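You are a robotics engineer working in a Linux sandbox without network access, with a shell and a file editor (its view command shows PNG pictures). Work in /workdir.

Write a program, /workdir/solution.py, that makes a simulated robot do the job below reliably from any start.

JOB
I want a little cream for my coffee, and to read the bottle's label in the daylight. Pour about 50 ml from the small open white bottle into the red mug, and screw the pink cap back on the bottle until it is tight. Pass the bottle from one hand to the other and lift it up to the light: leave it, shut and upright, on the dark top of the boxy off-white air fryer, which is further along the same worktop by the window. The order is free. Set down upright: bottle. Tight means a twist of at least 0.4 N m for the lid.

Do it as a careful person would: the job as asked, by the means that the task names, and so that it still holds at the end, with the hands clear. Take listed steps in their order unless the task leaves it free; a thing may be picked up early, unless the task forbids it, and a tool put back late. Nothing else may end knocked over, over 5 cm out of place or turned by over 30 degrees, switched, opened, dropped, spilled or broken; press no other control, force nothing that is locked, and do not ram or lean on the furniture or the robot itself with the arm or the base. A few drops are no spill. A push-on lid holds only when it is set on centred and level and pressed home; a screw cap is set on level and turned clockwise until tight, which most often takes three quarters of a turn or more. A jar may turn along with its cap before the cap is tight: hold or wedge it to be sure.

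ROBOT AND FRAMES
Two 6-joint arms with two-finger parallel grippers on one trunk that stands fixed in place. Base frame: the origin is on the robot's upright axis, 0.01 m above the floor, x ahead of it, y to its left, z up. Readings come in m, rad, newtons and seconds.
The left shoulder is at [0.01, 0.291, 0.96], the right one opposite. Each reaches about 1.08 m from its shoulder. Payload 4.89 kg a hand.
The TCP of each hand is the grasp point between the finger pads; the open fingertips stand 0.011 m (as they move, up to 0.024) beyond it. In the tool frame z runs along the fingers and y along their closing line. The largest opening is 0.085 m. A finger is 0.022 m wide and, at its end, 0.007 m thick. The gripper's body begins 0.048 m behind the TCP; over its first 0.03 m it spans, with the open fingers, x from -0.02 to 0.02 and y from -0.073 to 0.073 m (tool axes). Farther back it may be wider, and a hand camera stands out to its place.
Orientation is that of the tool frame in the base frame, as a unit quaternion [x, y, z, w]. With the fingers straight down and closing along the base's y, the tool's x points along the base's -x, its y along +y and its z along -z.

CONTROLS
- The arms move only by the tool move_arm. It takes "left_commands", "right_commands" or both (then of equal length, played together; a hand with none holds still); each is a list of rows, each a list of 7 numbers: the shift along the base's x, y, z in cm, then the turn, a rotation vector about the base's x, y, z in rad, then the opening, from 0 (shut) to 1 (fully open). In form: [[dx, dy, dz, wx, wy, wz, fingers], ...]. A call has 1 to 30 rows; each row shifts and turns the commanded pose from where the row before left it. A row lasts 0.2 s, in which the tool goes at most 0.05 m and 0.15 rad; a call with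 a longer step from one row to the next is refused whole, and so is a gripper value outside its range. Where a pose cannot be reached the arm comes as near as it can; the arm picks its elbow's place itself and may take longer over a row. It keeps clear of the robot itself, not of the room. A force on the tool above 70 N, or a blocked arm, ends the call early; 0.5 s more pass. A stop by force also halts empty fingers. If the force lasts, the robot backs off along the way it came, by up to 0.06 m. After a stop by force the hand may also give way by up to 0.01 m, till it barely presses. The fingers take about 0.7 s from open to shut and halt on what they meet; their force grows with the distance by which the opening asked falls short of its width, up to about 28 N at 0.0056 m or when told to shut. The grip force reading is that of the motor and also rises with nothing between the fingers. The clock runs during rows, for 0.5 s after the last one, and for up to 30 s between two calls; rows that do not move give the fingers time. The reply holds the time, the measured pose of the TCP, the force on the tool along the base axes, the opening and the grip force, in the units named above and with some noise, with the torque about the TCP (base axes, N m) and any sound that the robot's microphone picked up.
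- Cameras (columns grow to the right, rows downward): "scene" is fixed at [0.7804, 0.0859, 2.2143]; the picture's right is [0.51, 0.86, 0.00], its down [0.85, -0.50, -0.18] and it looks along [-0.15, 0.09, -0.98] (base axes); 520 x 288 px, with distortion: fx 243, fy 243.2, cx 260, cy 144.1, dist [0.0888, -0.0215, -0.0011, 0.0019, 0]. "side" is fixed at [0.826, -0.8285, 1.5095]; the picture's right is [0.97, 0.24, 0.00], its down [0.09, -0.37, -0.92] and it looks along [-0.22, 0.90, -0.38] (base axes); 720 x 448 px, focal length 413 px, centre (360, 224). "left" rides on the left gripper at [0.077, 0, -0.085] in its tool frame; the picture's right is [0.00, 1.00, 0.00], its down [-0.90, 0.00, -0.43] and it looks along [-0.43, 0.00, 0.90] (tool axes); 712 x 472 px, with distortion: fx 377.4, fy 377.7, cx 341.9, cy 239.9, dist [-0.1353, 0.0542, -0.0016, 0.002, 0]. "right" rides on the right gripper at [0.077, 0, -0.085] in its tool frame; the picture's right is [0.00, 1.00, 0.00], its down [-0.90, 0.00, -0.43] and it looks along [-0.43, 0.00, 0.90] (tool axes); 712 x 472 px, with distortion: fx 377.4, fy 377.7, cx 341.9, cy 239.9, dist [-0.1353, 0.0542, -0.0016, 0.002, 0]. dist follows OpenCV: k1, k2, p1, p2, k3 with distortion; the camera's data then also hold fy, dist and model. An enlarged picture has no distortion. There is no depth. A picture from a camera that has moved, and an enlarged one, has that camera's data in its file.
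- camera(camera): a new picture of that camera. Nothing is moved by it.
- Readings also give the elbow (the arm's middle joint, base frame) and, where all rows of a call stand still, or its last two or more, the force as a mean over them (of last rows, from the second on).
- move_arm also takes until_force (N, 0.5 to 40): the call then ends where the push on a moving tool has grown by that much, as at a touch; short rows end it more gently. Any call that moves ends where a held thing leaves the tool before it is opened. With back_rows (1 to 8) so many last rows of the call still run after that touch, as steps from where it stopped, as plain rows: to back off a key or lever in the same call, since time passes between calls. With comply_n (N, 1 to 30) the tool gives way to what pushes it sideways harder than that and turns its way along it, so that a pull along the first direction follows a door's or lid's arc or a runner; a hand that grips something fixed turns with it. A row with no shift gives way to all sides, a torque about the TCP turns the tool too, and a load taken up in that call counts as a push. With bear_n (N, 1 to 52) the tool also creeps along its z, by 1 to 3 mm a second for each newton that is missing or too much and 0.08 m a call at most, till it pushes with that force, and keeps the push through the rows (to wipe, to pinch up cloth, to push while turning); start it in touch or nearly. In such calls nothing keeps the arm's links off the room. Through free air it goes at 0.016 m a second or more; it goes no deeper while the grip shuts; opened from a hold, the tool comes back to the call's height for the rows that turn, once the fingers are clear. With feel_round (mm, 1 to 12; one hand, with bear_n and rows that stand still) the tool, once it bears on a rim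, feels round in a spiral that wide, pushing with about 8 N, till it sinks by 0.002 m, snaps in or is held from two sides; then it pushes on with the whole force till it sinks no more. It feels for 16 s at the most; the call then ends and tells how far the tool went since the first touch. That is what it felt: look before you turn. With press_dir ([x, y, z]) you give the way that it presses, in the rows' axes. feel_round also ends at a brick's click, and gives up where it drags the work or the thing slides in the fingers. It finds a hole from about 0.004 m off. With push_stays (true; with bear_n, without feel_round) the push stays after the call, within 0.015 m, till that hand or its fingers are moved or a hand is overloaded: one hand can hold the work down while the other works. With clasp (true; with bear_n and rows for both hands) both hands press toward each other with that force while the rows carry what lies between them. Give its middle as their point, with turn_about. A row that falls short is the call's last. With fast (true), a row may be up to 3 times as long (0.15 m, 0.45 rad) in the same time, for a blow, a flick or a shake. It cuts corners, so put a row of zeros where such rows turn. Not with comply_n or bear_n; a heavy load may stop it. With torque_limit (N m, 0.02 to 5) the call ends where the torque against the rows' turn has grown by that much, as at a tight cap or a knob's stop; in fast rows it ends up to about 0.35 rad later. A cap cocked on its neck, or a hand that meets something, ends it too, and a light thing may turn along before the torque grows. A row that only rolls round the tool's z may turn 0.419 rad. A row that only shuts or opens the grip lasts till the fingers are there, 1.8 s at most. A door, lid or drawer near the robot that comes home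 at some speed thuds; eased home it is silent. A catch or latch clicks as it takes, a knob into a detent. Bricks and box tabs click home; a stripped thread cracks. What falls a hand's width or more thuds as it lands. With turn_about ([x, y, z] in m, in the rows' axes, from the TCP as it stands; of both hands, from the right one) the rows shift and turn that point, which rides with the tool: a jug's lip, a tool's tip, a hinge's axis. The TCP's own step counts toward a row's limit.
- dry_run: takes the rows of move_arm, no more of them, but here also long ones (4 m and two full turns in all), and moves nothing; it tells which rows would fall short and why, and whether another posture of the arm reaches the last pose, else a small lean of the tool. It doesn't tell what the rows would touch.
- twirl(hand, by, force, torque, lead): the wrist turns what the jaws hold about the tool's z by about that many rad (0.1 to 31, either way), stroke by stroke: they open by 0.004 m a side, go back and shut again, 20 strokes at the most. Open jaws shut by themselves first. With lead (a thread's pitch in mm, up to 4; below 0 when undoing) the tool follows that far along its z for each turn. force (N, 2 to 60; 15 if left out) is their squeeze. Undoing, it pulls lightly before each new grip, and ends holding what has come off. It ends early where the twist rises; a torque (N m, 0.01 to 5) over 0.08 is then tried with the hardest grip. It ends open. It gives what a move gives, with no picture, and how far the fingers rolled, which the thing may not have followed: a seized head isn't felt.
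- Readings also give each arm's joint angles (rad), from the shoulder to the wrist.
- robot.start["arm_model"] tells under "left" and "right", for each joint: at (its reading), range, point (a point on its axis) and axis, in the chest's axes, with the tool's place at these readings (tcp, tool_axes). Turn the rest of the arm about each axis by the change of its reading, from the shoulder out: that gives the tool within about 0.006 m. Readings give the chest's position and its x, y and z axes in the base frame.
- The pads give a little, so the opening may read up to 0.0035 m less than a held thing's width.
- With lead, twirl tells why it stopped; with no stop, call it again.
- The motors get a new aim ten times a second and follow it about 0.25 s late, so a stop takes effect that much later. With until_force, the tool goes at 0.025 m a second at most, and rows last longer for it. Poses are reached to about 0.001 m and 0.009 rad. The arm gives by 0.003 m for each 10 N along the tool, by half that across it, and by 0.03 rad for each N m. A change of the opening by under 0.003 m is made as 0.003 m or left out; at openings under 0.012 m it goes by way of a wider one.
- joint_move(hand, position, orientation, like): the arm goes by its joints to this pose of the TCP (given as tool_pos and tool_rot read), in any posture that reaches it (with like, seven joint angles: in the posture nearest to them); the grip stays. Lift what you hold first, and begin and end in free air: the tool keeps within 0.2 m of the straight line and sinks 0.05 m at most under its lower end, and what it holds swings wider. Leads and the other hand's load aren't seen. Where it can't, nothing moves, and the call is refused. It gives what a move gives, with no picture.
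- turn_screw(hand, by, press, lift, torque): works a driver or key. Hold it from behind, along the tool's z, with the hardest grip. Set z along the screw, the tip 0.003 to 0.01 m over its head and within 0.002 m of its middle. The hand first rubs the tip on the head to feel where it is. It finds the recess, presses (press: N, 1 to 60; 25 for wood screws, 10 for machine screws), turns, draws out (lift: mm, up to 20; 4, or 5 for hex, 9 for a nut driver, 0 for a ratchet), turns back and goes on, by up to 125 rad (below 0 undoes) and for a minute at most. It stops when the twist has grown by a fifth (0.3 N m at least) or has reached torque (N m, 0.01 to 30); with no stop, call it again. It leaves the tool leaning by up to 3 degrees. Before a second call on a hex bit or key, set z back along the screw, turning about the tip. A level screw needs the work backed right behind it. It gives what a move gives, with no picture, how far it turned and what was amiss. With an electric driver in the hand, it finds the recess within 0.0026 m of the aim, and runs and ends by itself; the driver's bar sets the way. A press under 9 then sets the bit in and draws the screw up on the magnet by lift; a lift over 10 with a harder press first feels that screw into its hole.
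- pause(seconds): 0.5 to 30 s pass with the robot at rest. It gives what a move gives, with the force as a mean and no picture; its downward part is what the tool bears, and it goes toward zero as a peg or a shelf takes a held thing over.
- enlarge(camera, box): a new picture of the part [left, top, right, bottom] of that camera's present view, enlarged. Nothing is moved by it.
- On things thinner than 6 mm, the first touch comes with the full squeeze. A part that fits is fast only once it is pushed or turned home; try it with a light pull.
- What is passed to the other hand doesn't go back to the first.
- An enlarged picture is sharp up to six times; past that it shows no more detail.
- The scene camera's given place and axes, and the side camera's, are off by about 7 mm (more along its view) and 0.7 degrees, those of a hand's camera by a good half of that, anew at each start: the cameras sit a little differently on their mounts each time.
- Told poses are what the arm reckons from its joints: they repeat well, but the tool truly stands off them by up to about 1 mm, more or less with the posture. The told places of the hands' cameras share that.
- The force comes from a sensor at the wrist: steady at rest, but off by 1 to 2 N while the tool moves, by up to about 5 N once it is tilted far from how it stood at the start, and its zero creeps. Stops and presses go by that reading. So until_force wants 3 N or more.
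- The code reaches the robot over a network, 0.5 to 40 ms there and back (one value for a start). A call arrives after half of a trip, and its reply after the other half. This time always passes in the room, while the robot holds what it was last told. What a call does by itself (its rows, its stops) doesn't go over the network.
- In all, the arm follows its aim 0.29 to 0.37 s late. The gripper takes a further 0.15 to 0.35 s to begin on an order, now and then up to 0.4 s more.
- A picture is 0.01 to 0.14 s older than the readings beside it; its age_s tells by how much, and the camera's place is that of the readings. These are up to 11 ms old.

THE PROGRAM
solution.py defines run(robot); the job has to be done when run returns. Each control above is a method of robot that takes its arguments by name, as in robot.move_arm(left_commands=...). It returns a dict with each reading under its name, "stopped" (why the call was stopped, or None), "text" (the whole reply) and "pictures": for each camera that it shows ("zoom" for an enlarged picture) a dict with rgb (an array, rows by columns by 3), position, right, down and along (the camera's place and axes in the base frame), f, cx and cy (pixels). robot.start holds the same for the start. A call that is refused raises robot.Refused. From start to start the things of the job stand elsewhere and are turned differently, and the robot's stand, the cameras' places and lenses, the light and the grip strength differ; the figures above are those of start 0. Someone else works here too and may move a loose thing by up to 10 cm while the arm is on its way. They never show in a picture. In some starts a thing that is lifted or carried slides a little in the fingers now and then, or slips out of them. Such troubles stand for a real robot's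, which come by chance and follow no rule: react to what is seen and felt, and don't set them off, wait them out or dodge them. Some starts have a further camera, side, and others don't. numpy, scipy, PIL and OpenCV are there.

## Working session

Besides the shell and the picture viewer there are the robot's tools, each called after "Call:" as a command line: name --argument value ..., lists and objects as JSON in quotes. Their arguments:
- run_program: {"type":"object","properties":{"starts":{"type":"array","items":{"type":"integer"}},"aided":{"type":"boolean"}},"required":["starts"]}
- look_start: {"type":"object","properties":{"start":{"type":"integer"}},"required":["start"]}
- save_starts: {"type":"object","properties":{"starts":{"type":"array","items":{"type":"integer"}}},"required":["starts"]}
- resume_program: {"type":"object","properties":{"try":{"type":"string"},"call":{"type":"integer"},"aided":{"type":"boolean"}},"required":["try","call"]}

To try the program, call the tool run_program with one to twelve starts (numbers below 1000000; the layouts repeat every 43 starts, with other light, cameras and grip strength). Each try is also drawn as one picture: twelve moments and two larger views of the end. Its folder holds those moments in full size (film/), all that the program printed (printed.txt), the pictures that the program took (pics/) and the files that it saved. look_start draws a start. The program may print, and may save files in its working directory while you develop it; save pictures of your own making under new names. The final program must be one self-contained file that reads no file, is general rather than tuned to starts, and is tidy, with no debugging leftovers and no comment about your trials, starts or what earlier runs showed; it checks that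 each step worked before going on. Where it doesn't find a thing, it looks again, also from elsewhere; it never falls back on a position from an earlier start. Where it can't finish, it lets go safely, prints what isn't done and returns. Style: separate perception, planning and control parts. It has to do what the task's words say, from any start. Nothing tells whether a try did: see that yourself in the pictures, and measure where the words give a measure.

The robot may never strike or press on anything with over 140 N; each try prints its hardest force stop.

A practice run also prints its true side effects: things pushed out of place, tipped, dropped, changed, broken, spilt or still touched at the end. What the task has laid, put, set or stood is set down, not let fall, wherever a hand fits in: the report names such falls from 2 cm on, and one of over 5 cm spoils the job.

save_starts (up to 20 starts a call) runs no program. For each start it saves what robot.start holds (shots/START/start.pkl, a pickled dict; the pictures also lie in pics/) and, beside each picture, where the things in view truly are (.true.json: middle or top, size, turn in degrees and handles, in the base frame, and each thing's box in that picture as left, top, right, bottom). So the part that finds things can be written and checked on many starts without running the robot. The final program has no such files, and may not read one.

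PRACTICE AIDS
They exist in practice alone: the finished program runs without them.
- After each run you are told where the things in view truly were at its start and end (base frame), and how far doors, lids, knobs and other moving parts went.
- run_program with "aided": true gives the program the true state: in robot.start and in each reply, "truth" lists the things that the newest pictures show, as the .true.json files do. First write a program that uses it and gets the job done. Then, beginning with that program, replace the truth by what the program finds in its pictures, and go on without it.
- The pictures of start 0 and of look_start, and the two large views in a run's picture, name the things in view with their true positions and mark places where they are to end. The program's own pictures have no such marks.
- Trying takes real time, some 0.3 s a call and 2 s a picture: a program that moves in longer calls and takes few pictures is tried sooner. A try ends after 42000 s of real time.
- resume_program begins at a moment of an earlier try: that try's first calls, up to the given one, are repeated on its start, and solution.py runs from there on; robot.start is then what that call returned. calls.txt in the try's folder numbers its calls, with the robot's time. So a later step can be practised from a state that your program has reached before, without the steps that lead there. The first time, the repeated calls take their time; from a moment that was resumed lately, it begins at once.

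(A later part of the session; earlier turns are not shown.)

```bash
cd /workdir && wc -l dev/parts/* dev/*.py && cat dev/parts/p1.py
```

```text
  117 dev/parts/p1.py
  239 dev/parts/p2a.py
  149 dev/parts/p2b.py
   84 dev/parts/p3a.py
  231 dev/parts/p3b.py
  111 dev/parts/p4a.py
   97 dev/parts/p4b.py
   44 dev/dbg.py
   35 dev/dims.py
   30 dev/e1.py
   21 dev/e10.py
   27 dev/e2.py
   50 dev/e3.py
   45 dev/e4.py
   21 dev/e5.py
   21 dev/e6.py
   29 dev/e7.py
   35 dev/e8.py
   16 dev/e9.py
   86 dev/lib0.py
   16 dev/mont.py
    9 dev/rel.py
   12 dev/summ.py
   12 dev/t_cal.py
   23 dev/t_find.py
   13 dev/t_gauge.py
   29 dev/t_plan.py
   23 dev/util.py
 1625 total
"""Pour 50 ml of cream into the mug, pass the bottle to the other hand, screw its cap on and
stand it on the air fryer.

The file has four parts: geometry, perception, planning and control. Poses are 4 x 4 matrices
in the base frame; a thing's own frame has its origin in the middle of its foot and z up.
"""
import copy
from collections import namedtuple

import cv2
import numpy as np
from scipy import ndimage
from scipy.spatial import cKDTree
from scipy.spatial.transform import Rotation

# ======================================================================================
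# Geometry
# ======================================================================================

UP = np.array([0.0, 0.0, 1.0])
DEG = np.pi / 180

# Sizes of the things in m; a profile lists (height, radius).
BOTTLE_HEIGHT, BOTTLE_RADIUS, NECK_RADIUS, HEEL_ROUNDING = 0.158, 0.030, 0.016, 0.005
BOTTLE_PROFILE = ((0.0, 0.025), (0.006, BOTTLE_RADIUS), (0.0925, BOTTLE_RADIUS),
                  (0.138, NECK_RADIUS), (BOTTLE_HEIGHT, NECK_RADIUS))
COLLAR_HEIGHT, COLLAR_RADIUS, COLLAR_ROUNDING = 0.141, 0.019, 0.0011
CAP_HEIGHT, CAP_RADIUS, CAP_ROUNDING = 0.016, 0.019, 0.0023
MUG_HEIGHT, MUG_RADIUS, MUG_BORE, MUG_FLOOR = 0.092, 0.040, 0.036, 0.008
MUG_PROFILE = ((0.0, MUG_RADIUS), (MUG_HEIGHT, MUG_RADIUS))
HANDLE_HEIGHT, HANDLE_REACH = 0.080, 0.073
HANDLE_LINE = np.array([(0.05, 0, 0.073), (0.056, 0, 0.073), (0.063, 0, 0.071), (0.067, 0, 0.062),
                        (0.067, 0, 0.05), (0.067, 0, 0.038)])
FRYER_HEIGHT, FRYER_SLAB = 0.300, 0.012
FRYER_BODY, FRYER_TOP = (0.140, 0.130), (0.125, 0.115)  # half the depth, half the width
WORKTOP_HEIGHT = 0.90  # the kitchen standard, as a first guess until it is measured
HEADROOM = 0.60  # from a worktop up to its wall cupboards


def unit(v):
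    v = np.asarray(v, float)
    return v / np.maximum(np.linalg.norm(v, axis=-1, keepdims=True), 1e-12)


def heading(azimuth):
    return np.stack([np.cos(azimuth), np.sin(azimuth), np.zeros_like(azimuth)], axis=-1)


def azimuth_of(v):
    return float(np.arctan2(v[1], v[0]))


def turn(rotvec):
    return Rotation.from_rotvec(rotvec).as_matrix()


def pose(position=(0, 0, 0), axes=None):
    matrix = np.eye(4)
    matrix[:3, 3] = position
    if axes is not None:
        matrix[:3, :3] = axes
    return matrix


def inverse(frame):
    return pose(-frame[:3, :3].T @ frame[:3, 3], frame[:3, :3].T)


def carry(frame, points):
    """Points given in a frame, expressed in that frame's parent."""
    return np.asarray(points, float) @ frame[:3, :3].T + frame[:3, 3]


def shifted(frame, shift):
    return pose(shift) @ frame


def nudged(frame, change):
    """A pose moved by a shift and a rotation vector in its own axes."""
    return frame @ pose(change[:3], turn(change[3:]))


def backed(tool, distance):
    """The tool pose drawn back along its fingers."""
    return tool @ pose((0, 0, -distance))


def difference(start, end):
    """The shift and the rotation vector that lead from one pose to another."""
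    return end[:3, 3] - start[:3, 3], Rotation.from_matrix(end[:3, :3] @ start[:3, :3].T).as_rotvec()


def between(start, end, step, angle):
    """Evenly spaced poses on the straight way to the end pose, which is included."""
    shift, rotvec = difference(start, end)
    count = int(max(1, np.ceil(np.linalg.norm(shift) / step), np.ceil(np.linalg.norm(rotvec) / angle)))
    return [pose(start[:3, 3] + shift * k / count, turn(rotvec * k / count) @ start[:3, :3])
            for k in range(1, count + 1)]


def pointing(azimuth, pitch, roll=0.0):
    """Tool axes with the fingers along an azimuth and pitched down; unrolled, the camera is on top."""
    z = np.cos(pitch) * heading(azimuth) - np.sin(pitch) * UP
    y = heading(azimuth - np.pi / 2)
    return np.column_stack([np.cross(y, z), y, z]) @ turn(roll * UP)


def swing(start, end):
    """The least rotation that takes one direction into another."""
    axis = np.cross(start, end)
    return turn(unit(axis) * np.arctan2(np.linalg.norm(axis), start @ end))


def lean(frame):
    return float(np.arccos(np.clip(frame[2, 2], -1, 1)))
```

```bash
cd /workdir && cat dev/parts/p2a.py
```

```text
# ======================================================================================
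# Perception: pictures, outlines of the things, and fitting the one to the other
# ======================================================================================

LIGHT, PINK, RED, DARK = range(4)
MOUNT_SPREAD = np.repeat([0.004, 0.4 * DEG], 3)  # how far a hand camera may sit from its told place
Edges = namedtuple("Edges", "points tangents outward colours")
Trace = namedtuple("Trace", "points normals pixels found noise expected")
Sighting = namedtuple("Sighting", "frame quality")


def ramp(value, low, high):
    return np.clip((value - low) / (high - low), 0, 1)


def sample(image, pixels):
    """The image's values at any array of pixel places; zero outside it."""
    flat = np.clip(pixels.reshape(-1, 2) - 0.5, -9, 9000).astype(np.float32)
    padded = np.zeros((-(-len(flat) // 512) * 512 or 512, 2), np.float32)
    padded[:len(flat)] = flat
    values = cv2.remap(image, padded.reshape(-1, 512, 2), None, cv2.INTER_LINEAR)
    return values.reshape(len(padded), -1)[:len(flat)].reshape(pixels.shape[:-1] + image.shape[2:])


class Picture:
    """A picture with its camera model and with maps of the colours that matter here."""

    def __init__(self, data):
        self.rgb = np.asarray(data["rgb"], np.float32)
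        self.size = np.array(self.rgb.shape[1::-1])
        self.focal = np.array([data["f"], data.get("fy", data["f"])])
        self.centre = np.array([data["cx"], data["cy"]])
        self.dist = np.asarray(data.get("dist", np.zeros(5)), float)
        axes = np.column_stack([data["right"], data["down"], data["along"]])
        self.told = self.frame = pose(data["position"], Rotation.from_matrix(axes).as_matrix())
        self.error = np.zeros(6)
        r, g, b = np.moveaxis(np.log(cv2.GaussianBlur(self.rgb, (0, 0), 0.6) + 12), -1, 0)
        ruddy, bluish = r - g + 0.5 * (b - g), b - g + 0.5 * (r - g)
        light = np.minimum(np.minimum(r, g), b) / 0.4
        pink = ramp(np.minimum(np.minimum(ruddy, bluish), r - g), 0.08, 0.40) * ramp(b - g, -0.1, 0.08)
        red = ramp(np.minimum(ruddy, r - g), 0.22, 0.55) * ramp(g - b, -0.22, -0.08)
        self.colours = np.dstack([light, pink, red, (b - 2 * r) / 0.6]).astype(np.float32)
        wood = (r - g > 0.15) & (r - b > 0.55) & (ruddy < 0.45) & (ruddy > -0.22)
        patches, _ = ndimage.label(cv2.erode(wood.astype(np.uint8), np.ones((5, 5), np.uint8)))
        self.wood = ((patches > 0) & (np.bincount(patches.ravel())[patches] > 0.01 * patches.size)).astype(np.uint8)

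    def mounted(self, error):
        """The same picture with the camera's mount corrected by a shift and a small turn."""
        other = copy.copy(self)
        other.error, other.frame = error, nudged(self.told, error)
        return other

    @property
    def eye(self):
        return self.frame[:3, 3]

    def project(self, points):
        local = carry(inverse(self.frame), points)
        depth = np.maximum(local[..., 2], 1e-4)
        x, y = np.clip(local[..., 0] / depth, -9, 9), np.clip(local[..., 1] / depth, -9, 9)
        k1, k2, p1, p2, k3 = self.dist
        r2 = x * x + y * y
        gain = 1 + r2 * (k1 + r2 * (k2 + r2 * k3))
        bent = np.stack([x * gain + 2 * p1 * x * y + p2 * (r2 + 2 * x * x),
                         y * gain + 2 * p2 * x * y + p1 * (r2 + 2 * y * y)], axis=-1)
        return self.centre + self.focal * bent

    def shows(self, pixels, margin=1.0):
        return np.all((pixels > margin) & (pixels < self.size - margin), axis=-1)

    def scale_at(self, point):
        """Pixels per metre at a point."""
        return self.focal[0] / max((point - self.eye) @ self.frame[:3, 2], 0.03)


def bead(eye, radius, height, rounding, facing, colour, count=48):
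    """The contour of a rounded circular edge. `facing` spans its normals: 0 is outward, 90 up."""
    radial = heading(np.linspace(0, 2 * np.pi, count, endpoint=False))
    centres, tangents = radius * radial + height * UP, np.cross(UP, radial)
    normals = unit(np.cross(tangents, centres - eye))
    normals *= np.sign(np.sum(normals * radial, axis=1))[:, None]
    rise = np.arcsin(np.clip(normals[:, 2], -1, 1)) / DEG
    keep = (rise >= facing[0]) & (rise <= facing[1])
    return Edges((centres + rounding * normals)[keep], tangents[keep], normals[keep], np.full(keep.sum(), colour))


def inner_rim(eye, radius, height, colour, count=48):
    """The inner border of a coloured ring."""
    edges = bead(eye, radius, height, 0.0, (-90, 90), colour, count)
    return edges._replace(outward=-edges.outward)


def flanks(eye, low, high, colour, count):
    """The two straight contours of a cone or cylinder between two (height, radius) places."""
    slope = (high[1] - low[1]) / (high[0] - low[0])
    share = (low[1] + slope * (eye[2] - low[0])) / max(np.hypot(eye[0], eye[1]), 1e-6)
    sides = np.array([-1, 1]) * np.arccos(share) if abs(share) < 1 else np.zeros(0)
    radial = heading(np.repeat(azimuth_of(eye) + sides, count))
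    heights = np.tile(np.linspace(low[0], high[0], count + 2)[1:-1], len(sides))[:, None]
    points = radial * (low[1] + slope * (heights - low[0])) + heights * UP
    return Edges(points, unit(slope * radial + UP), unit(radial - slope * UP), np.full(len(points), colour))


def joined(*parts):
    return Edges(*(np.concatenate(column) for column in zip(*parts)))


def hidden(points, eye, profile, margin):
    """Which points lie behind a turned body, grown by a margin; all in the body's frame."""
    heights, radii = np.transpose(profile)
    along = np.concatenate([np.arange(0.001, 0.03, 0.001), np.arange(0.03, 0.25, 0.003)])
    way = points[:, None] + unit(eye - points)[:, None] * along[:, None]
    radius = np.interp(way[..., 2], heights, radii + margin, left=-1, right=-1)
    return np.any(np.hypot(way[..., 0], way[..., 1]) < radius, axis=1)


def bottle_outline(eye):
    _, heel, shoulder, throat, mouth = BOTTLE_PROFILE
    edges = joined(flanks(eye, heel, shoulder, LIGHT, 16), flanks(eye, shoulder, throat, LIGHT, 10),
                   flanks(eye, throat, mouth, LIGHT, 3),
                   bead(eye, BOTTLE_RADIUS - HEEL_ROUNDING, HEEL_ROUNDING, HEEL_ROUNDING, (-90, 0), LIGHT, 24),
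                   bead(eye, NECK_RADIUS, BOTTLE_HEIGHT, 0.0, (0, 90), LIGHT, 16),
                   bead(eye, COLLAR_RADIUS - COLLAR_ROUNDING, COLLAR_HEIGHT, COLLAR_ROUNDING, (-90, 90), PINK),
                   inner_rim(eye, NECK_RADIUS, COLLAR_HEIGHT + COLLAR_ROUNDING, PINK))
    seen = ~hidden(edges.points, eye, BOTTLE_PROFILE, -0.0003)
    return Edges(*(column[seen] for column in edges))


def cap_outline(eye):
    return joined(flanks(eye, (0.0, CAP_RADIUS), (CAP_HEIGHT, CAP_RADIUS), PINK, 3),
                  bead(eye, CAP_RADIUS - CAP_ROUNDING, CAP_HEIGHT - CAP_ROUNDING, CAP_ROUNDING, (0, 90), PINK),
                  bead(eye, CAP_RADIUS, 0.0, 0.0, (-90, 0), PINK))


def mug_outline(eye):
    return joined(flanks(eye, (MUG_HEIGHT / 2, MUG_RADIUS), (MUG_HEIGHT, MUG_RADIUS), RED, 6),
                  bead(eye, MUG_RADIUS, MUG_HEIGHT, 0.0, (0, 90), RED, 60),
                  inner_rim(eye, MUG_BORE, MUG_HEIGHT, RED, 72))


def fryer_outline(eye):
    """The border of the dark slab on top of the fryer, whose x runs from its front to its back."""
    outward = heading(np.repeat(np.arange(4) * np.pi / 2, 9))
    tangents = np.cross(UP, outward)
    border = (outward + tangents * np.tile(np.linspace(-0.8, 0.8, 9), 4)[:, None]) * (*FRYER_TOP, 0)
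    facing = np.sum((eye - border) * outward, axis=1) > 0
    border[:, 2] = FRYER_HEIGHT - np.where(facing, FRYER_SLAB, 0.002)
    return Edges(border, tangents, outward, np.full(len(border), DARK))


LOOSE_THINGS = (bottle_outline, cap_outline, mug_outline)


def image_normals(picture, frame, edges):
    """The edges' places in the picture and the directions there that lead out of the thing."""
    pixels = picture.project(carry(frame, edges.points))
    along = picture.project(carry(frame, edges.points + 1e-4 * edges.tangents)) - pixels
    out = picture.project(carry(frame, edges.points + 1e-4 * edges.outward)) - pixels
    normals = unit(along[:, ::-1] * (1, -1))
    return pixels, normals * np.sign(np.sum(normals * out, axis=1))[:, None]


def trace(picture, outline, frame, reach):
    """Seek the real edge across each point of the outline, no farther off than `reach` metres."""
    edges = outline(carry(inverse(frame), picture.eye))
    pixels, normals = image_normals(picture, frame, edges)
    inside = picture.shows(pixels, 4)
    points, pixels, normals, colours = edges.points[inside], pixels[inside], normals[inside], edges.colours[inside]
    scale = picture.scale_at(carry(frame, edges.points.mean(axis=0)))
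    span, side = int(2 * max(2.5, reach * scale)), int(2 * np.clip(0.0008 * scale, 1.5, 4))
    offsets = 0.5 * np.arange(-span - side, span + side + 1)
    places = pixels[:, None] + normals[:, None] * offsets[:, None]
    rows = np.arange(len(points))
    rgb, colour = sample(picture.rgb, places), sample(picture.colours, places)[rows, :, colours]
    valid = picture.shows(places)
    slope = np.linalg.norm(ndimage.gaussian_filter1d(rgb, 1.5, axis=1, order=1), axis=2)[:, side:-side]
    match = np.clip(colour[:, :-2 * side] - colour[:, 2 * side:], 0, 1) * valid[:, :-2 * side] * valid[:, 2 * side:]
    offsets = offsets[side:-side]
    peaks = np.zeros_like(slope, bool)
    peaks[:, 1:-1] = (slope[:, 1:-1] >= slope[:, :-2]) & (slope[:, 1:-1] > slope[:, 2:])
    score = peaks * (match > 0.2) * match * np.sqrt(slope) * np.exp(-0.7 * (2 * offsets / span) ** 2)
    best = np.clip(score.argmax(axis=1), 1, len(offsets) - 2)
    before, at, after = (slope[rows, best + k] for k in (-1, 0, 1))
    fine = 0.25 * (after - before) / np.maximum(2 * at - before - after, 1e-6)
    return Trace(points, normals, pixels + normals * (offsets[best] + fine)[:, None], score[rows, best] > 0.3,
                 noise=0.4 + 0.0001 * scale, expected=max(len(points), 0.6 * len(edges.points)))


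def fit(views, spread, reaches, traces=None):
    """Adjust unknowns so that outlines lie on the pictures' edges.

    `views` maps the unknowns to a list of (picture, outline, pose); they start at zero and are
    expected within `spread`. Edges are sought anew for each reach, after any `traces` given.
    Gives the unknowns, and for each view the share of the outline that lies on an edge.
    """
    def misses(x):
        return [np.sum((picture.project(carry(frame, t.points)) - t.pixels) * t.normals, axis=1)[t.found] / t.noise
                for (picture, _, frame), t in zip(views(x * spread), traces)]

    def improved(x, tolerances):
        for tolerance in tolerances:
            miss = np.concatenate(misses(x))
            slopes = np.column_stack([np.concatenate(misses(x + 1e-3 * e)) - miss for e in np.eye(len(x))]) / 1e-3
            weighted = slopes.T / (1 + (miss / tolerance) ** 2) ** 2 / 4
            x = x - np.linalg.solve(weighted @ slopes + np.eye(len(x)), weighted @ miss + x)
        return x

    x = improved(np.zeros(len(spread)), (100, 20, 8, 4) if traces else ())
    for reach in reaches:
        traces = [trace(*view, reach) for view in views(x * spread)]
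        x = improved(x, (8, 4, 2) if reach > reaches[-1] else (2, 1.2, 1.2))
    return x * spread, [np.sum(np.abs(miss) < 2.2) / t.expected for miss, t in zip(misses(x), traces)]


def refine(picture, outline, frame, spread, reach):
    """A thing's pose fitted to a picture. `spread` holds shifts and turns in the thing's own axes."""
    x, shares = fit(lambda x: [(picture, outline, nudged(frame, x))], spread, (reach, reach / 2, reach / 4))
    return Sighting(nudged(frame, x), shares[0])


def contrast(picture, outline, frame, shifts, width):
    """For each shift of a pose and each point of the outline, how well the colours on its two sides agree."""
    edges = outline(carry(inverse(frame), picture.eye))
    edges = Edges(*(column[::1 + len(edges.points) // 70] for column in edges))
    _, normals = image_normals(picture, frame, edges)
    points = carry(frame, edges.points)
    pixels = picture.project(points + shifts[:, None])
    across = normals * max(1.2, width * picture.scale_at(points.mean(axis=0)))
    step = sample(picture.colours, pixels - across) - sample(picture.colours, pixels + across)
    seen = picture.shows(pixels - across) & picture.shows(pixels + across)
    return np.clip(step[:, np.arange(len(points)), edges.colours], -0.3, 1) * seen


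def square(reach, step):
    """Level shifts that cover a square."""
    line = np.arange(-round(reach / step), round(reach / step) + 1) * step
    return np.array([(x, y, 0.0) for x in line for y in line])
```

```bash
cd /workdir && cat dev/parts/p2b.py
```

```text
def search(picture, outline, guesses, shifts, step, spread):
    """The best sighting of an outline among some guessed poses, each tried with all the shifts."""
    ranked = []
    for guess in guesses:
        scores = contrast(picture, outline, guess, shifts, 0.6 * step).mean(axis=1)
        ranked.append((scores.max(), shifted(guess, shifts[scores.argmax()])))
    ranked.sort(key=lambda entry: -entry[0])
    sightings = [refine(picture, outline, frame, spread, 1.5 * step)
                 for score, frame in ranked[:4] if score > max(0.08, 0.6 * ranked[0][0])]
    return max(sightings, key=lambda sighting: sighting.quality, default=Sighting(None, 0.0))


def find_near(picture, outline, frame, reach, leeway=0.001):
    """A standing thing within a level reach of a pose, whose height is right to within the leeway."""
    tile = min(2 * reach, 0.1)
    guesses = [shifted(frame, shift) for shift in square(reach - tile / 2, tile)]
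    return search(picture, outline, guesses, square(tile / 2, 0.004), 0.004, (0.01, 0.01, leeway, 0, 0, 0))


def find_anywhere(picture, outline, height):
    """A standing thing anywhere on the part of the worktop that a picture shows."""
    tile = 0.12
    tiles = height * UP + square(1.2, tile)
    on_wood = sample(picture.wood, picture.project(tiles[:, None] + square(0.09, 0.03))).any(axis=1)
    return search(picture, outline, [pose(place) for place in tiles[on_wood]], square(tile / 2, 0.005), 0.005,
                  (0.01, 0.01, 0.005, 0, 0, 0))


def find_fryer(picture, height):
    """The fryer anywhere in a picture that is taken from in front of it."""
    along = picture.frame[:3, 2]
    middle = picture.eye + along * (height + FRYER_HEIGHT - picture.eye[2]) / along[2] - FRYER_HEIGHT * UP
    yaws = azimuth_of(along) + np.arange(-40, 41, 8) * DEG
    return search(picture, fryer_outline, [pose(middle, turn(yaw * UP)) for yaw in yaws], square(0.4, 0.012), 0.012,
                  (0.02, 0.02, 0.006, 0, 0, 0.2))


def calibrate(sightings, height):
    """The error of a hand camera's mount, and the things' poses, from views of them from several sides.

    `sightings` lists (picture, outline, sighting). No poses are given where they do not agree.
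    """
    if not sightings:
        return np.zeros(6), {}
    outlines = list(dict.fromkeys(outline for _, outline, _ in sightings))
    middles = [np.mean([s.frame[:2, 3] for _, o, s in sightings if o is outline], axis=0) for outline in outlines]

    def frames(x):
        return {outline: pose((*(middle + shift), height + x[6]))
                for outline, middle, shift in zip(outlines, middles, x[7:].reshape(-1, 2))}

    def views(x):
        return [(picture.mounted(x[:6]), outline, frames(x)[outline]) for picture, outline, _ in sightings]

    spread = np.concatenate([MOUNT_SPREAD, np.full(1 + 2 * len(outlines), 0.02)])
    traces = [trace(picture, outline, sighting.frame, 0.0015) for picture, outline, sighting in sightings]
    x, shares = fit(views, spread, (0.002, 0.0012), traces)
    agreed = all(share > 0.6 * sighting.quality for share, (_, _, sighting) in zip(shares, sightings))
    return x[:6], frames(x) if agreed else {}


def turned_by_handle(pictures, mug):
    """The mug's pose with its x toward the handle: where the pictures show red beside its body."""
    turns = [pose(axes=turn(azimuth * UP)) for azimuth in np.arange(0, 360, 4) * DEG]
    points = np.vstack([carry(frame, HANDLE_LINE) for frame in turns])
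    votes = np.zeros(len(points))
    for picture in pictures:
        eye, pixels = carry(inverse(mug), picture.eye), picture.project(carry(mug, points))
        beside = ~hidden(points, eye, MUG_PROFILE, 0.002) & ~hidden(points, 2 * points - eye, MUG_PROFILE, 0.002)
        votes += (sample(picture.colours, pixels)[:, RED] - 0.2) * beside * picture.shows(pixels)
    return mug @ turns[votes.reshape(len(turns), -1).sum(axis=1).argmax()]


def map_worktop(pictures, middle):
    """The points over the worktop that may be taken up, and the places on it with room for the bottle.

    A point is free if some picture shows bare wood behind it, or behind a point under it.
    """
    places = (middle + square(0.5, 0.01)).reshape(101, 101, 3)
    points = places[:, :, None] + np.arange(0.0, 0.17, 0.01)[:, None] * UP
    taken = ~np.any([sample(picture.wood, picture.project(points)) for picture in pictures], axis=0)
    cells_into = ndimage.distance_transform_edt
    on_worktop = cells_into(cells_into(taken[..., 0]) <= 12) > 14
    standing = np.logical_and.accumulate(taken, axis=2) & on_worktop[..., None]
    return points[standing], places[cells_into(~taken[..., 0]) > 3.5]


def find_held(picture, tool, held):
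    """The bottle in a hand, where it may have slid along itself or tipped about the closing line."""
    guesses = [tool @ pose(axes=turn((0, tip, 0))) @ held @ pose(slide * UP)
               for tip in np.arange(-15, 16, 5) * DEG for slide in np.arange(-0.06, 0.031, 0.015)]
    shifts = square(0.007, 0.002) @ np.array([(tool @ held)[:3, 2], tool[:3, 2], tool[:3, 1]])
    return search(picture, bottle_outline, guesses, shifts, 0.002, np.repeat([0.005, 0.06], 3))


def align_camera(picture, outline, seen, known):
    """The mount error that accounts for seeing a thing at one pose while it is known to be at another."""
    return fit(lambda x: [(picture.mounted(x), outline, known)], MOUNT_SPREAD, (0.002, 0.0012),
               [trace(picture, outline, seen, 0.0015)])[0]


def find_cap_and_neck(shots, held, bottle):
    """The cap's pose in the fingers and the bottle's pose under it, from (picture, tool) pairs.

    As the hand is rolled between the shots, an error of the camera's mount cancels out.
    """
    picture, tool = shots[0]
    guesses = [tool @ pose(axes=turn((0, tip, 0))) @ held for tip in (-0.12, 0.0, 0.12)]
    cap = search(picture, cap_outline, guesses, square(0.008, 0.001) @ tool[:3, [0, 2, 1]].T, 0.001,
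                 np.repeat([0.002, 0.05], 3))
    neck = search(picture, bottle_outline, [shifted(bottle, drop * UP) for drop in (0.0, -0.006, -0.012)],
                  square(0.015, 0.0015), 0.0015, np.repeat([0.003, 0.02], 3))
    if cap.frame is None or neck.frame is None:
        return cap, neck

    def poses(x):
        return nudged(inverse(tool) @ cap.frame, x[6:12]), nudged(neck.frame, x[12:])

    def views(x):
        in_hand, under = poses(x)
        mounted = [(picture.mounted(picture.error + x[:6]), tool) for picture, tool in shots]
        return ([(picture, cap_outline, tool @ in_hand) for picture, tool in mounted]
                + [(picture, bottle_outline, under) for picture, _ in mounted])

    spread = np.concatenate([MOUNT_SPREAD / 4, np.repeat([0.002, 0.05, 0.003, 0.02], 3)])
    x, shares = fit(views, spread, (0.003, 0.0015, 0.0007))
    return [Sighting(frame, np.mean(part)) for frame, part in zip(poses(x), np.reshape(shares, (2, -1)))]


def gauge_cream(picture, mug):
    """The millilitres in the mug, from the line along its far wall; None if no line stands out.

    Both the corner of the empty floor and the meniscus are darker below than above.
    """
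    heights = np.arange(MUG_FLOOR - 0.004, MUG_FLOOR + 0.03, 0.0002)
    aside = np.linspace(-50, 50, 101) * DEG
    foot = mug[:3, 3] + MUG_BORE * heading(azimuth_of(mug[:3, 3] - picture.eye) + aside)
    pixels = picture.project(foot + heights[:, None, None] * UP)
    shown = picture.shows(pixels, 2).all(axis=0)
    if shown.sum() < 25:
        return None
    wall = np.log(sample(picture.rgb, pixels[:, shown]).mean(axis=2) + 12)
    rise = ndimage.gaussian_filter(wall, (2, 1.5), order=(1, 0))
    line = np.tanh((rise - ndimage.median_filter(rise, (25, 1))) / 0.03).mean(axis=1)
    if line.max() < 0.15:
        return None
    return max(0.0, 1e6 * np.pi * MUG_BORE ** 2 * (heights[line.argmax()] - MUG_FLOOR))
```

```bash
cd /workdir && cat dev/parts/p3a.py dev/parts/p3b.py
```

```text
# ======================================================================================
# Planning: what the arms reach, what is in their way, and the poses for each step
# ======================================================================================

SIDEWAYS, DOWNWARD = -1, 1  # the wrist's two postures, named after the grasps that they suit
CAMERA_PLACE = np.array([0.077, 0.0, -0.085])  # in the tool's frame


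class Arm:
    """Closed-form kinematics of one arm, with its lengths taken from the robot's own model."""

    def __init__(self, start, side):
        model = start["arm_model"][side]
        points, axes = np.array(model["point"]) + start["chest position"], np.array(model["axis"])
        across = axes[1]
        self.base, self.sense, self.limits = points[0], np.sign(axes[0][2]), np.array(model["range"])
        self.upper = np.linalg.norm(np.cross(points[3] - points[1], across))
        self.fore = np.linalg.norm(np.cross(points[4] - points[3], across))
        self.offset = abs((points[5] - points[0]) @ across)
        self.crank = abs((points[6] - points[5]) @ axes[5])
        self.hand = abs((np.add(model["tcp"], start["chest position"]) - points[5]) @ axes[6])

    def solve(self, tool, posture):
        """Joint angles and the places of the joints from elbow to hand; (None, None) out of reach."""
        fingers = tool[:3, 2]
        wrist = tool[:3, 3] - self.hand * fingers
        spoke = wrist - self.base
        if np.hypot(spoke[0], spoke[1]) < self.offset + 0.02:
            return None, None
        bearing = azimuth_of(spoke) - self.sense * np.arcsin(self.offset / np.hypot(spoke[0], spoke[1]))
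        ahead, across = heading(bearing), heading(bearing + np.pi / 2)
        crank = posture * unit(np.cross(fingers, across))
        out, up = (spoke - self.crank * crank) @ np.column_stack([ahead, UP])
        cosine = (out ** 2 + up ** 2 - self.upper ** 2 - self.fore ** 2) / (2 * self.upper * self.fore)
        if abs(cosine) > 1:
            return None, None
        elbow = np.arccos(cosine)
        shoulder = np.arctan2(out, up) - np.arctan2(self.fore * np.sin(elbow), self.upper + self.fore * cosine)
        flex = shoulder + elbow + np.pi / 2 - np.arctan2(crank @ ahead, crank[2])
        angles = np.array([self.sense * bearing, shoulder, 0.0, elbow,
                           (flex - self.limits[4, 0]) % (2 * np.pi) + self.limits[4, 0],
                           posture * np.arccos(np.clip(self.sense * fingers @ across, -1, 1)),
                           self.sense * np.arctan2(crank @ tool[:3, 1], -crank @ tool[:3, 0])])
        if np.any(angles < self.limits[:, 0]) or np.any(angles > self.limits[:, 1]):
            return None, None
        knuckle = wrist - self.crank * crank
        return angles, np.array([self.base + self.upper * (np.sin(shoulder) * ahead + np.cos(shoulder) * UP),
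                                 knuckle - self.sense * self.offset * across, knuckle, wrist])

    def strain(self, angles):
        """Zero in a relaxed posture; grows near a joint's end, a straight elbow or a straight wrist."""
        slack = np.delete(np.minimum(angles - self.limits[:, 0], self.limits[:, 1] - angles), 2)
        return float(np.sum(ramp(slack, 0.2, 0.0) ** 2) * 4 + ramp(angles[3], 0.6, 0.0) ** 2 * 4
                     + ramp(abs(np.sin(angles[5])), 0.45, 0.0) ** 2 * 6)


def hand_spheres(gap):
    """Spheres (x, y, z, radius in the tool's frame) that cover the gripper and its camera."""
    finger = np.array([(0, gap / 2 + 0.001, 0.006, 0.011), (0, gap / 2 + 0.001, -0.010, 0.011),
                       (0, gap / 2 + 0.006, -0.026, 0.013), (0, gap / 2 + 0.012, -0.045, 0.018),
                       (0, gap / 4 + 0.033, -0.068, 0.021), (0, 0.03, -0.09, 0.03)])
    body = [(0, 0, z, 0.04) for z in np.arange(-0.11, -0.29, -0.03)]
    fittings = [(-0.036, 0, -0.088, 0.021), (-0.036, 0, -0.106, 0.021), (0.081, 0, -0.096, 0.027)]
    return np.vstack([finger, finger * (1, -1, 1, 1), body, fittings])


def link_spheres(joints):
    """Spheres that cover the forearm and the wrist."""
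    elbow, forearm, knuckle, wrist = joints
    centres = np.vstack([np.linspace(elbow, forearm, 6), np.linspace(forearm, knuckle, 3)[1:],
                         knuckle + 0.3 * (knuckle - wrist), (knuckle + wrist) / 2])
    return np.column_stack([centres, np.full(len(centres), 0.05)])


def placed(frame, spheres):
    return np.column_stack([carry(frame, spheres[:, :3]), spheres[:, 3]])


def view_pose(target, distance, azimuth, elevation, roll):
    """The tool pose from which the hand's camera looks at a target."""
    sight = pointing(azimuth, elevation, roll)
    return pose(target - distance * sight[:, 2], sight @ turn((0, 22 * DEG, 0))) @ pose(-CAMERA_PLACE)


BOTTLE_SPHERES = np.array([(0, 0, height, np.interp(height, *np.transpose(BOTTLE_PROFILE)))
                           for height in np.arange(0.031, 0.16, 0.02)])
HIGH_GRIP, GRIP_SPACING = 0.078, 0.037  # the first hand's height on the bottle; the second holds this much lower
CAP_BEYOND_TCP = 0.015  # the cap is held at the very tips of the fingers
CAP_GAP, FULL_GAP = 0.056, 0.085
CARRY_HEIGHT = 0.12
Grasp = namedtuple("Grasp", "tool gap")


def level_distance(points, place):
    return np.linalg.norm((points - place)[..., :2], axis=-1)


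class Room:
    """What is known of the room, and how near to it some spheres come."""

    def __init__(self):
        self.height = WORKTOP_HEIGHT
        self.bottle = self.cap = self.mug = self.fryer = None
        self.clutter = self.bare = np.zeros((0, 3))

    def furnish(self, bottle, cap, mug, clutter, bare):
        """Take over a survey. Bottle and mug are known by their shapes, so they don't count as clutter."""
        self.bottle, self.cap, self.mug, self.clutter, self.bare = bottle, cap, mug, clutter, bare
        self.height = self.fryer[2, 3] = mug[2, 3]
        self.remove(bottle, BOTTLE_RADIUS + 0.02)
        self.remove(mug, HANDLE_REACH + 0.012)

    def remove(self, frame, radius):
        self.clutter = self.clutter[level_distance(self.clutter, frame[:3, 3]) > radius]

    def obstacles(self, spared=None, radius=0.0):
        """A search tree of the points that are taken up, without those round the thing to be worked on."""
        points = [self.clutter] + [carry(self.mug, HANDLE_LINE + (0.004, side, 0.004)) for side in (-0.005, 0.005)]
        for frame, profile in (self.mug, MUG_PROFILE), (self.bottle, BOTTLE_PROFILE):
            if frame is not None:
                ring = heading(np.arange(0, 360, 15) * DEG)
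                points += [carry(frame, ring * np.interp(height, *np.transpose(profile)) + height * UP)
                           for height in np.linspace(0, profile[-1][0], 12)]
        points = np.vstack(points)
        return cKDTree(points if spared is None else points[level_distance(points, spared[:3, 3]) > radius])

    def clearance(self, spheres):
        """Each sphere's distance from the worktop's level, the robot's mast, the fryer and the wall cupboards."""
        centres = spheres[:, :3]
        distances = [centres[:, 2] - self.height, level_distance(centres, 0.0) - 0.08]
        if self.fryer is not None:
            local = carry(inverse(self.fryer), centres)
            depth, width = FRYER_BODY
            for low, high in (((-depth, -width, 0), (depth, width, FRYER_HEIGHT)),
                              ((-depth - 0.06, -0.08, 0), (0, 0.08, FRYER_HEIGHT - 0.04)),
                              ((-0.06, -2, HEADROOM), (1, 2, 2))):
                distances.append(np.linalg.norm(local - np.clip(local, low, high), axis=1))
        return np.min(distances, axis=0) - spheres[:, 3]


class Pour:
    """The bottle's poses while it tilts toward an azimuth, with the hand's fingers along another."""

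    def __init__(self, azimuth, hand_azimuth):
        self.toward, self.hand_azimuth = heading(azimuth), hand_azimuth

    def tool(self, mug, held, tilt, high=False):
        """The lip is over the mug's middle, and as low as the rim allows; or the whole bottle is above the rim."""
        axes = turn(tilt * np.cross(UP, self.toward)) @ upright(held, np.zeros(3), self.hand_azimuth)[:3, :3]
        heights = np.linspace(0, BOTTLE_HEIGHT, 160)
        under = np.cos(tilt) * self.toward - np.sin(tilt) * UP
        underside = np.outer(heights, axes[:, 2]) + np.outer(np.interp(heights, *np.transpose(BOTTLE_PROFILE)), under)
        lip = underside[-1]
        below = np.interp(level_distance(underside, lip) * (not high),
                          (MUG_RADIUS + 0.002, MUG_RADIUS + 0.008, HANDLE_REACH, HANDLE_REACH + 0.02),
                          (MUG_HEIGHT, HANDLE_HEIGHT, HANDLE_HEIGHT, CAP_HEIGHT + 0.01))
        rise = np.max(below + lip[2] - underside[:, 2]) + (0.02 if high else 0.008)
        return pose(mug[:3, 3] + rise * UP - lip, axes) @ inverse(held)


def upright(held, place, azimuth):
    """The pose of a held bottle standing at a place, turned so that the fingers point along an azimuth."""
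    return pose(place, turn((azimuth - azimuth_of(inverse(held)[:3, 2])) * UP))


def side_grasp(bottle, height, azimuth, pitch):
    return pose(carry(bottle, height * UP), swing(UP, bottle[:3, 2]) @ pointing(azimuth, pitch))


def stand_off(grasp, share=1.0):
    """A pose on the sloping way by which a hand comes to a standing bottle, and leaves it."""
    return shifted(grasp, share * (0.09 * UP - 0.06 * heading(azimuth_of(grasp[:3, 2]))))


def from_above(place, azimuth):
    return pose(place, pointing(azimuth, np.pi / 2, np.pi))


def cheapest(options):
    """The best plan of (penalty, plan, function giving its further cost) entries; None if all are impossible."""
    best, least = None, np.inf
    for penalty, plan, cost in sorted(options, key=lambda option: option[0]):
        if penalty >= least:
            break
        total = penalty + cost(plan)
        if total < least:
            best, least = plan, total
    return best


class Planner:
    """Chooses the poses of one arm."""

    def __init__(self, arm, room):
        self.arm, self.room = arm, room
        self.side = np.sign(arm.base[1])

    def rest(self, posture):
        """A pose in free air near the robot, where the wrist can change its posture."""
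        place = np.array([0.46, 0.30 * self.side, self.room.height + 0.36])
        if posture == DOWNWARD:
            return from_above(place - (0.06, 0, 0), 0.0)
        return pose(place - (0, 0.06 * self.side, 0.04), pointing(-25 * DEG * self.side, 30 * DEG))

    def bearing(self, place):
        return azimuth_of(place - self.arm.base)

    def cost(self, way, posture, gap=FULL_GAP, held=None, obstacles=None):
        """How hard and how tight the straight moves between some poses are; infinite if they can't be made."""
        tools = way[:1] + [tool for start, end in zip(way, way[1:]) for tool in between(start, end, 0.04, 0.25)]
        strain, crowding, before = 0.0, 0.0, None
        for tool in tools:
            angles, joints = self.arm.solve(tool, posture)
            if angles is None or (before is not None and np.abs(angles - before).max() > 1.2):
                return np.inf
            spheres = np.vstack([placed(tool, hand_spheres(gap)), link_spheres(joints)])
            if held is not None:
                spheres = np.vstack([spheres, placed(tool @ held, BOTTLE_SPHERES)])
            clearance = self.room.clearance(spheres)
            if clearance.min() < 0:
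                return np.inf
            tight = 10 * np.sum(ramp(clearance, 0.025, -0.025) ** 3)
            if obstacles is not None:
                gaps = obstacles.query(spheres[:, :3], distance_upper_bound=0.08)[0] - spheres[:, 3]
                tight += 10 * np.sum(ramp(gaps, 0.025, -0.025) ** 3)
            strain, crowding, before = max(strain, self.arm.strain(angles)), max(crowding, tight), angles
        return strain + crowding

    def view(self, target, distance, azimuth, elevation, roll):
        """A pose from which the camera sees a target about as asked."""
        return cheapest((abs(aside) + 5 * abs(farther), view_pose(target, distance + farther, azimuth + aside, elevation, roll),
                         lambda tool: self.cost([tool], DOWNWARD))
                        for aside in np.arange(-60, 61, 10) * DEG for farther in (-0.05, 0.0, 0.08))

    def bottle_grasp(self, bottle):
        """A side grasp of the standing bottle; the flatter it is, the more its camera sees when pouring."""
        obstacles = self.room.obstacles(bottle, BOTTLE_RADIUS + 0.01)

        def cost(grasp):
            way = [self.rest(SIDEWAYS), shifted(grasp.tool, CARRY_HEIGHT * UP), stand_off(grasp.tool), grasp.tool]
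            return self.cost(way, SIDEWAYS, grasp.gap, obstacles=obstacles)

        ahead = self.bearing(bottle[:3, 3]) + 0.2 * self.side
        return cheapest((0.1 * abs(aside) + steep + narrow,
                         Grasp(side_grasp(bottle, HIGH_GRIP, ahead + aside, pitch * DEG), gap), cost)
                        for aside in np.arange(-70, 71, 5) * DEG for pitch, steep in ((8, 0.0), (14, 0.8), (20, 3.0))
                        for gap, narrow in ((0.080, 0.0), (0.068, 0.5)))

    def pour(self, tool, held):
        """A way of pouring in which the hand is beside and above the bottle, so that its camera sees into the mug."""
        mug = self.room.mug
        obstacles = self.room.obstacles(mug, HANDLE_REACH + 0.02)

        def cost(pour):
            way = [tool] + [pour.tool(mug, held, tilt * DEG, high=True) for tilt in (0, 28, 55)]
            way += [pour.tool(mug, held, tilt * DEG) for tilt in (62, 80, 98)]
            return self.cost(way, SIDEWAYS, 2 * BOTTLE_RADIUS, held, obstacles)

        bearing = self.bearing(mug[:3, 3])
        return cheapest((0.4 * abs(aside + np.sign(skew) * 0.3), Pour(bearing + aside - skew, bearing + aside), cost)
                        for aside in np.arange(-70, 71, 10) * DEG for skew in (55 * DEG, -55 * DEG))

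    def meeting(self, held, taker):
        """The bottle's pose for the pass and for capping, with the hands well apart on either side of it."""
        def cost(bottle):
            give, take = bottle @ inverse(held), taker.take(bottle, held)
            above = from_above(bottle[:3, 3] + (BOTTLE_HEIGHT + 0.05) * UP, 0.0)
            return (self.cost([give, backed(give, 0.11)], SIDEWAYS) + taker.cost([backed(take, 0.11), take], SIDEWAYS)
                    + self.cost([above], DOWNWARD))

        places = [np.array([x, y, self.room.height + 0.18]) for x in (0.58, 0.54, 0.50, 0.46) for y in (-0.06, 0.0, 0.06)]
        return cheapest((3 * level_distance(place, (0.58, 0, 0)), upright(held, place, -65 * DEG * self.side), cost)
                        for place in places)

    def take(self, bottle, held):
        """The grasp with which this hand takes the bottle over, below the other hand."""
        other = bottle @ inverse(held)
        height = inverse(held)[2, 3] - GRIP_SPACING
        return side_grasp(bottle, height, azimuth_of(other[:3, 2]) - 130 * DEG * self.side, 15 * DEG)

    def cap_grasp(self, cap):
        """A grasp of the lying cap with the fingertips just clear of the worktop, slanted only if need be."""
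        obstacles = self.room.obstacles(cap, CAP_RADIUS + 0.012)

        def grasp(aside, slant):
            pads = cap[:3, 3] + (0.004 + 0.005 * np.cos(slant) + 0.011 * np.sin(slant)) * UP
            return backed(pose(pads, pointing(self.bearing(pads) + aside, np.pi / 2 - slant, np.pi)), CAP_BEYOND_TCP)

        def cost(tool):
            return self.cost([self.rest(DOWNWARD), *self.over(tool), tool], DOWNWARD, CAP_GAP, obstacles=obstacles)

        return cheapest((0.2 * abs(aside) + 6 * slant, grasp(aside, slant), cost)
                        for aside in np.arange(-90, 91, 15) * DEG for slant in np.array([0, 15, 30]) * DEG)

    def over(self, tool):
        """The two poses by which the hand comes down to a grasp from above."""
        return [shifted(tool, 0.13 * UP - 0.08 * heading(self.bearing(tool[:3, 3]))), shifted(tool, 0.05 * UP)]

    def carry_to(self, tool, held, place, azimuth, clear):
        """The way on which a held bottle rises clear, goes over a place and comes to stand on it."""
        standing = upright(held, place, azimuth) @ inverse(held)
        over = shifted(standing, clear * UP)
        return [tool, shifted(tool, max(0.0, over[2, 3] - tool[2, 3]) * UP), over, standing]

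    def onto_fryer(self, tool, held):
        """The way to the flat part of the fryer's top, in front of its vents."""
        def cost(way):
            return self.cost(way + [stand_off(way[-1])], SIDEWAYS)

        places = [(40 * np.hypot(x + 0.04, y), carry(self.room.fryer, (x, y, FRYER_HEIGHT)))
                  for x in (-0.04, -0.07) for y in (-0.05, 0.0, 0.05)]
        return cheapest((penalty + 0.2 * abs(aside), self.carry_to(tool, held, place, self.bearing(place) + aside, 0.05), cost)
                        for penalty, place in places for aside in np.arange(-45, 46, 15) * DEG)
```

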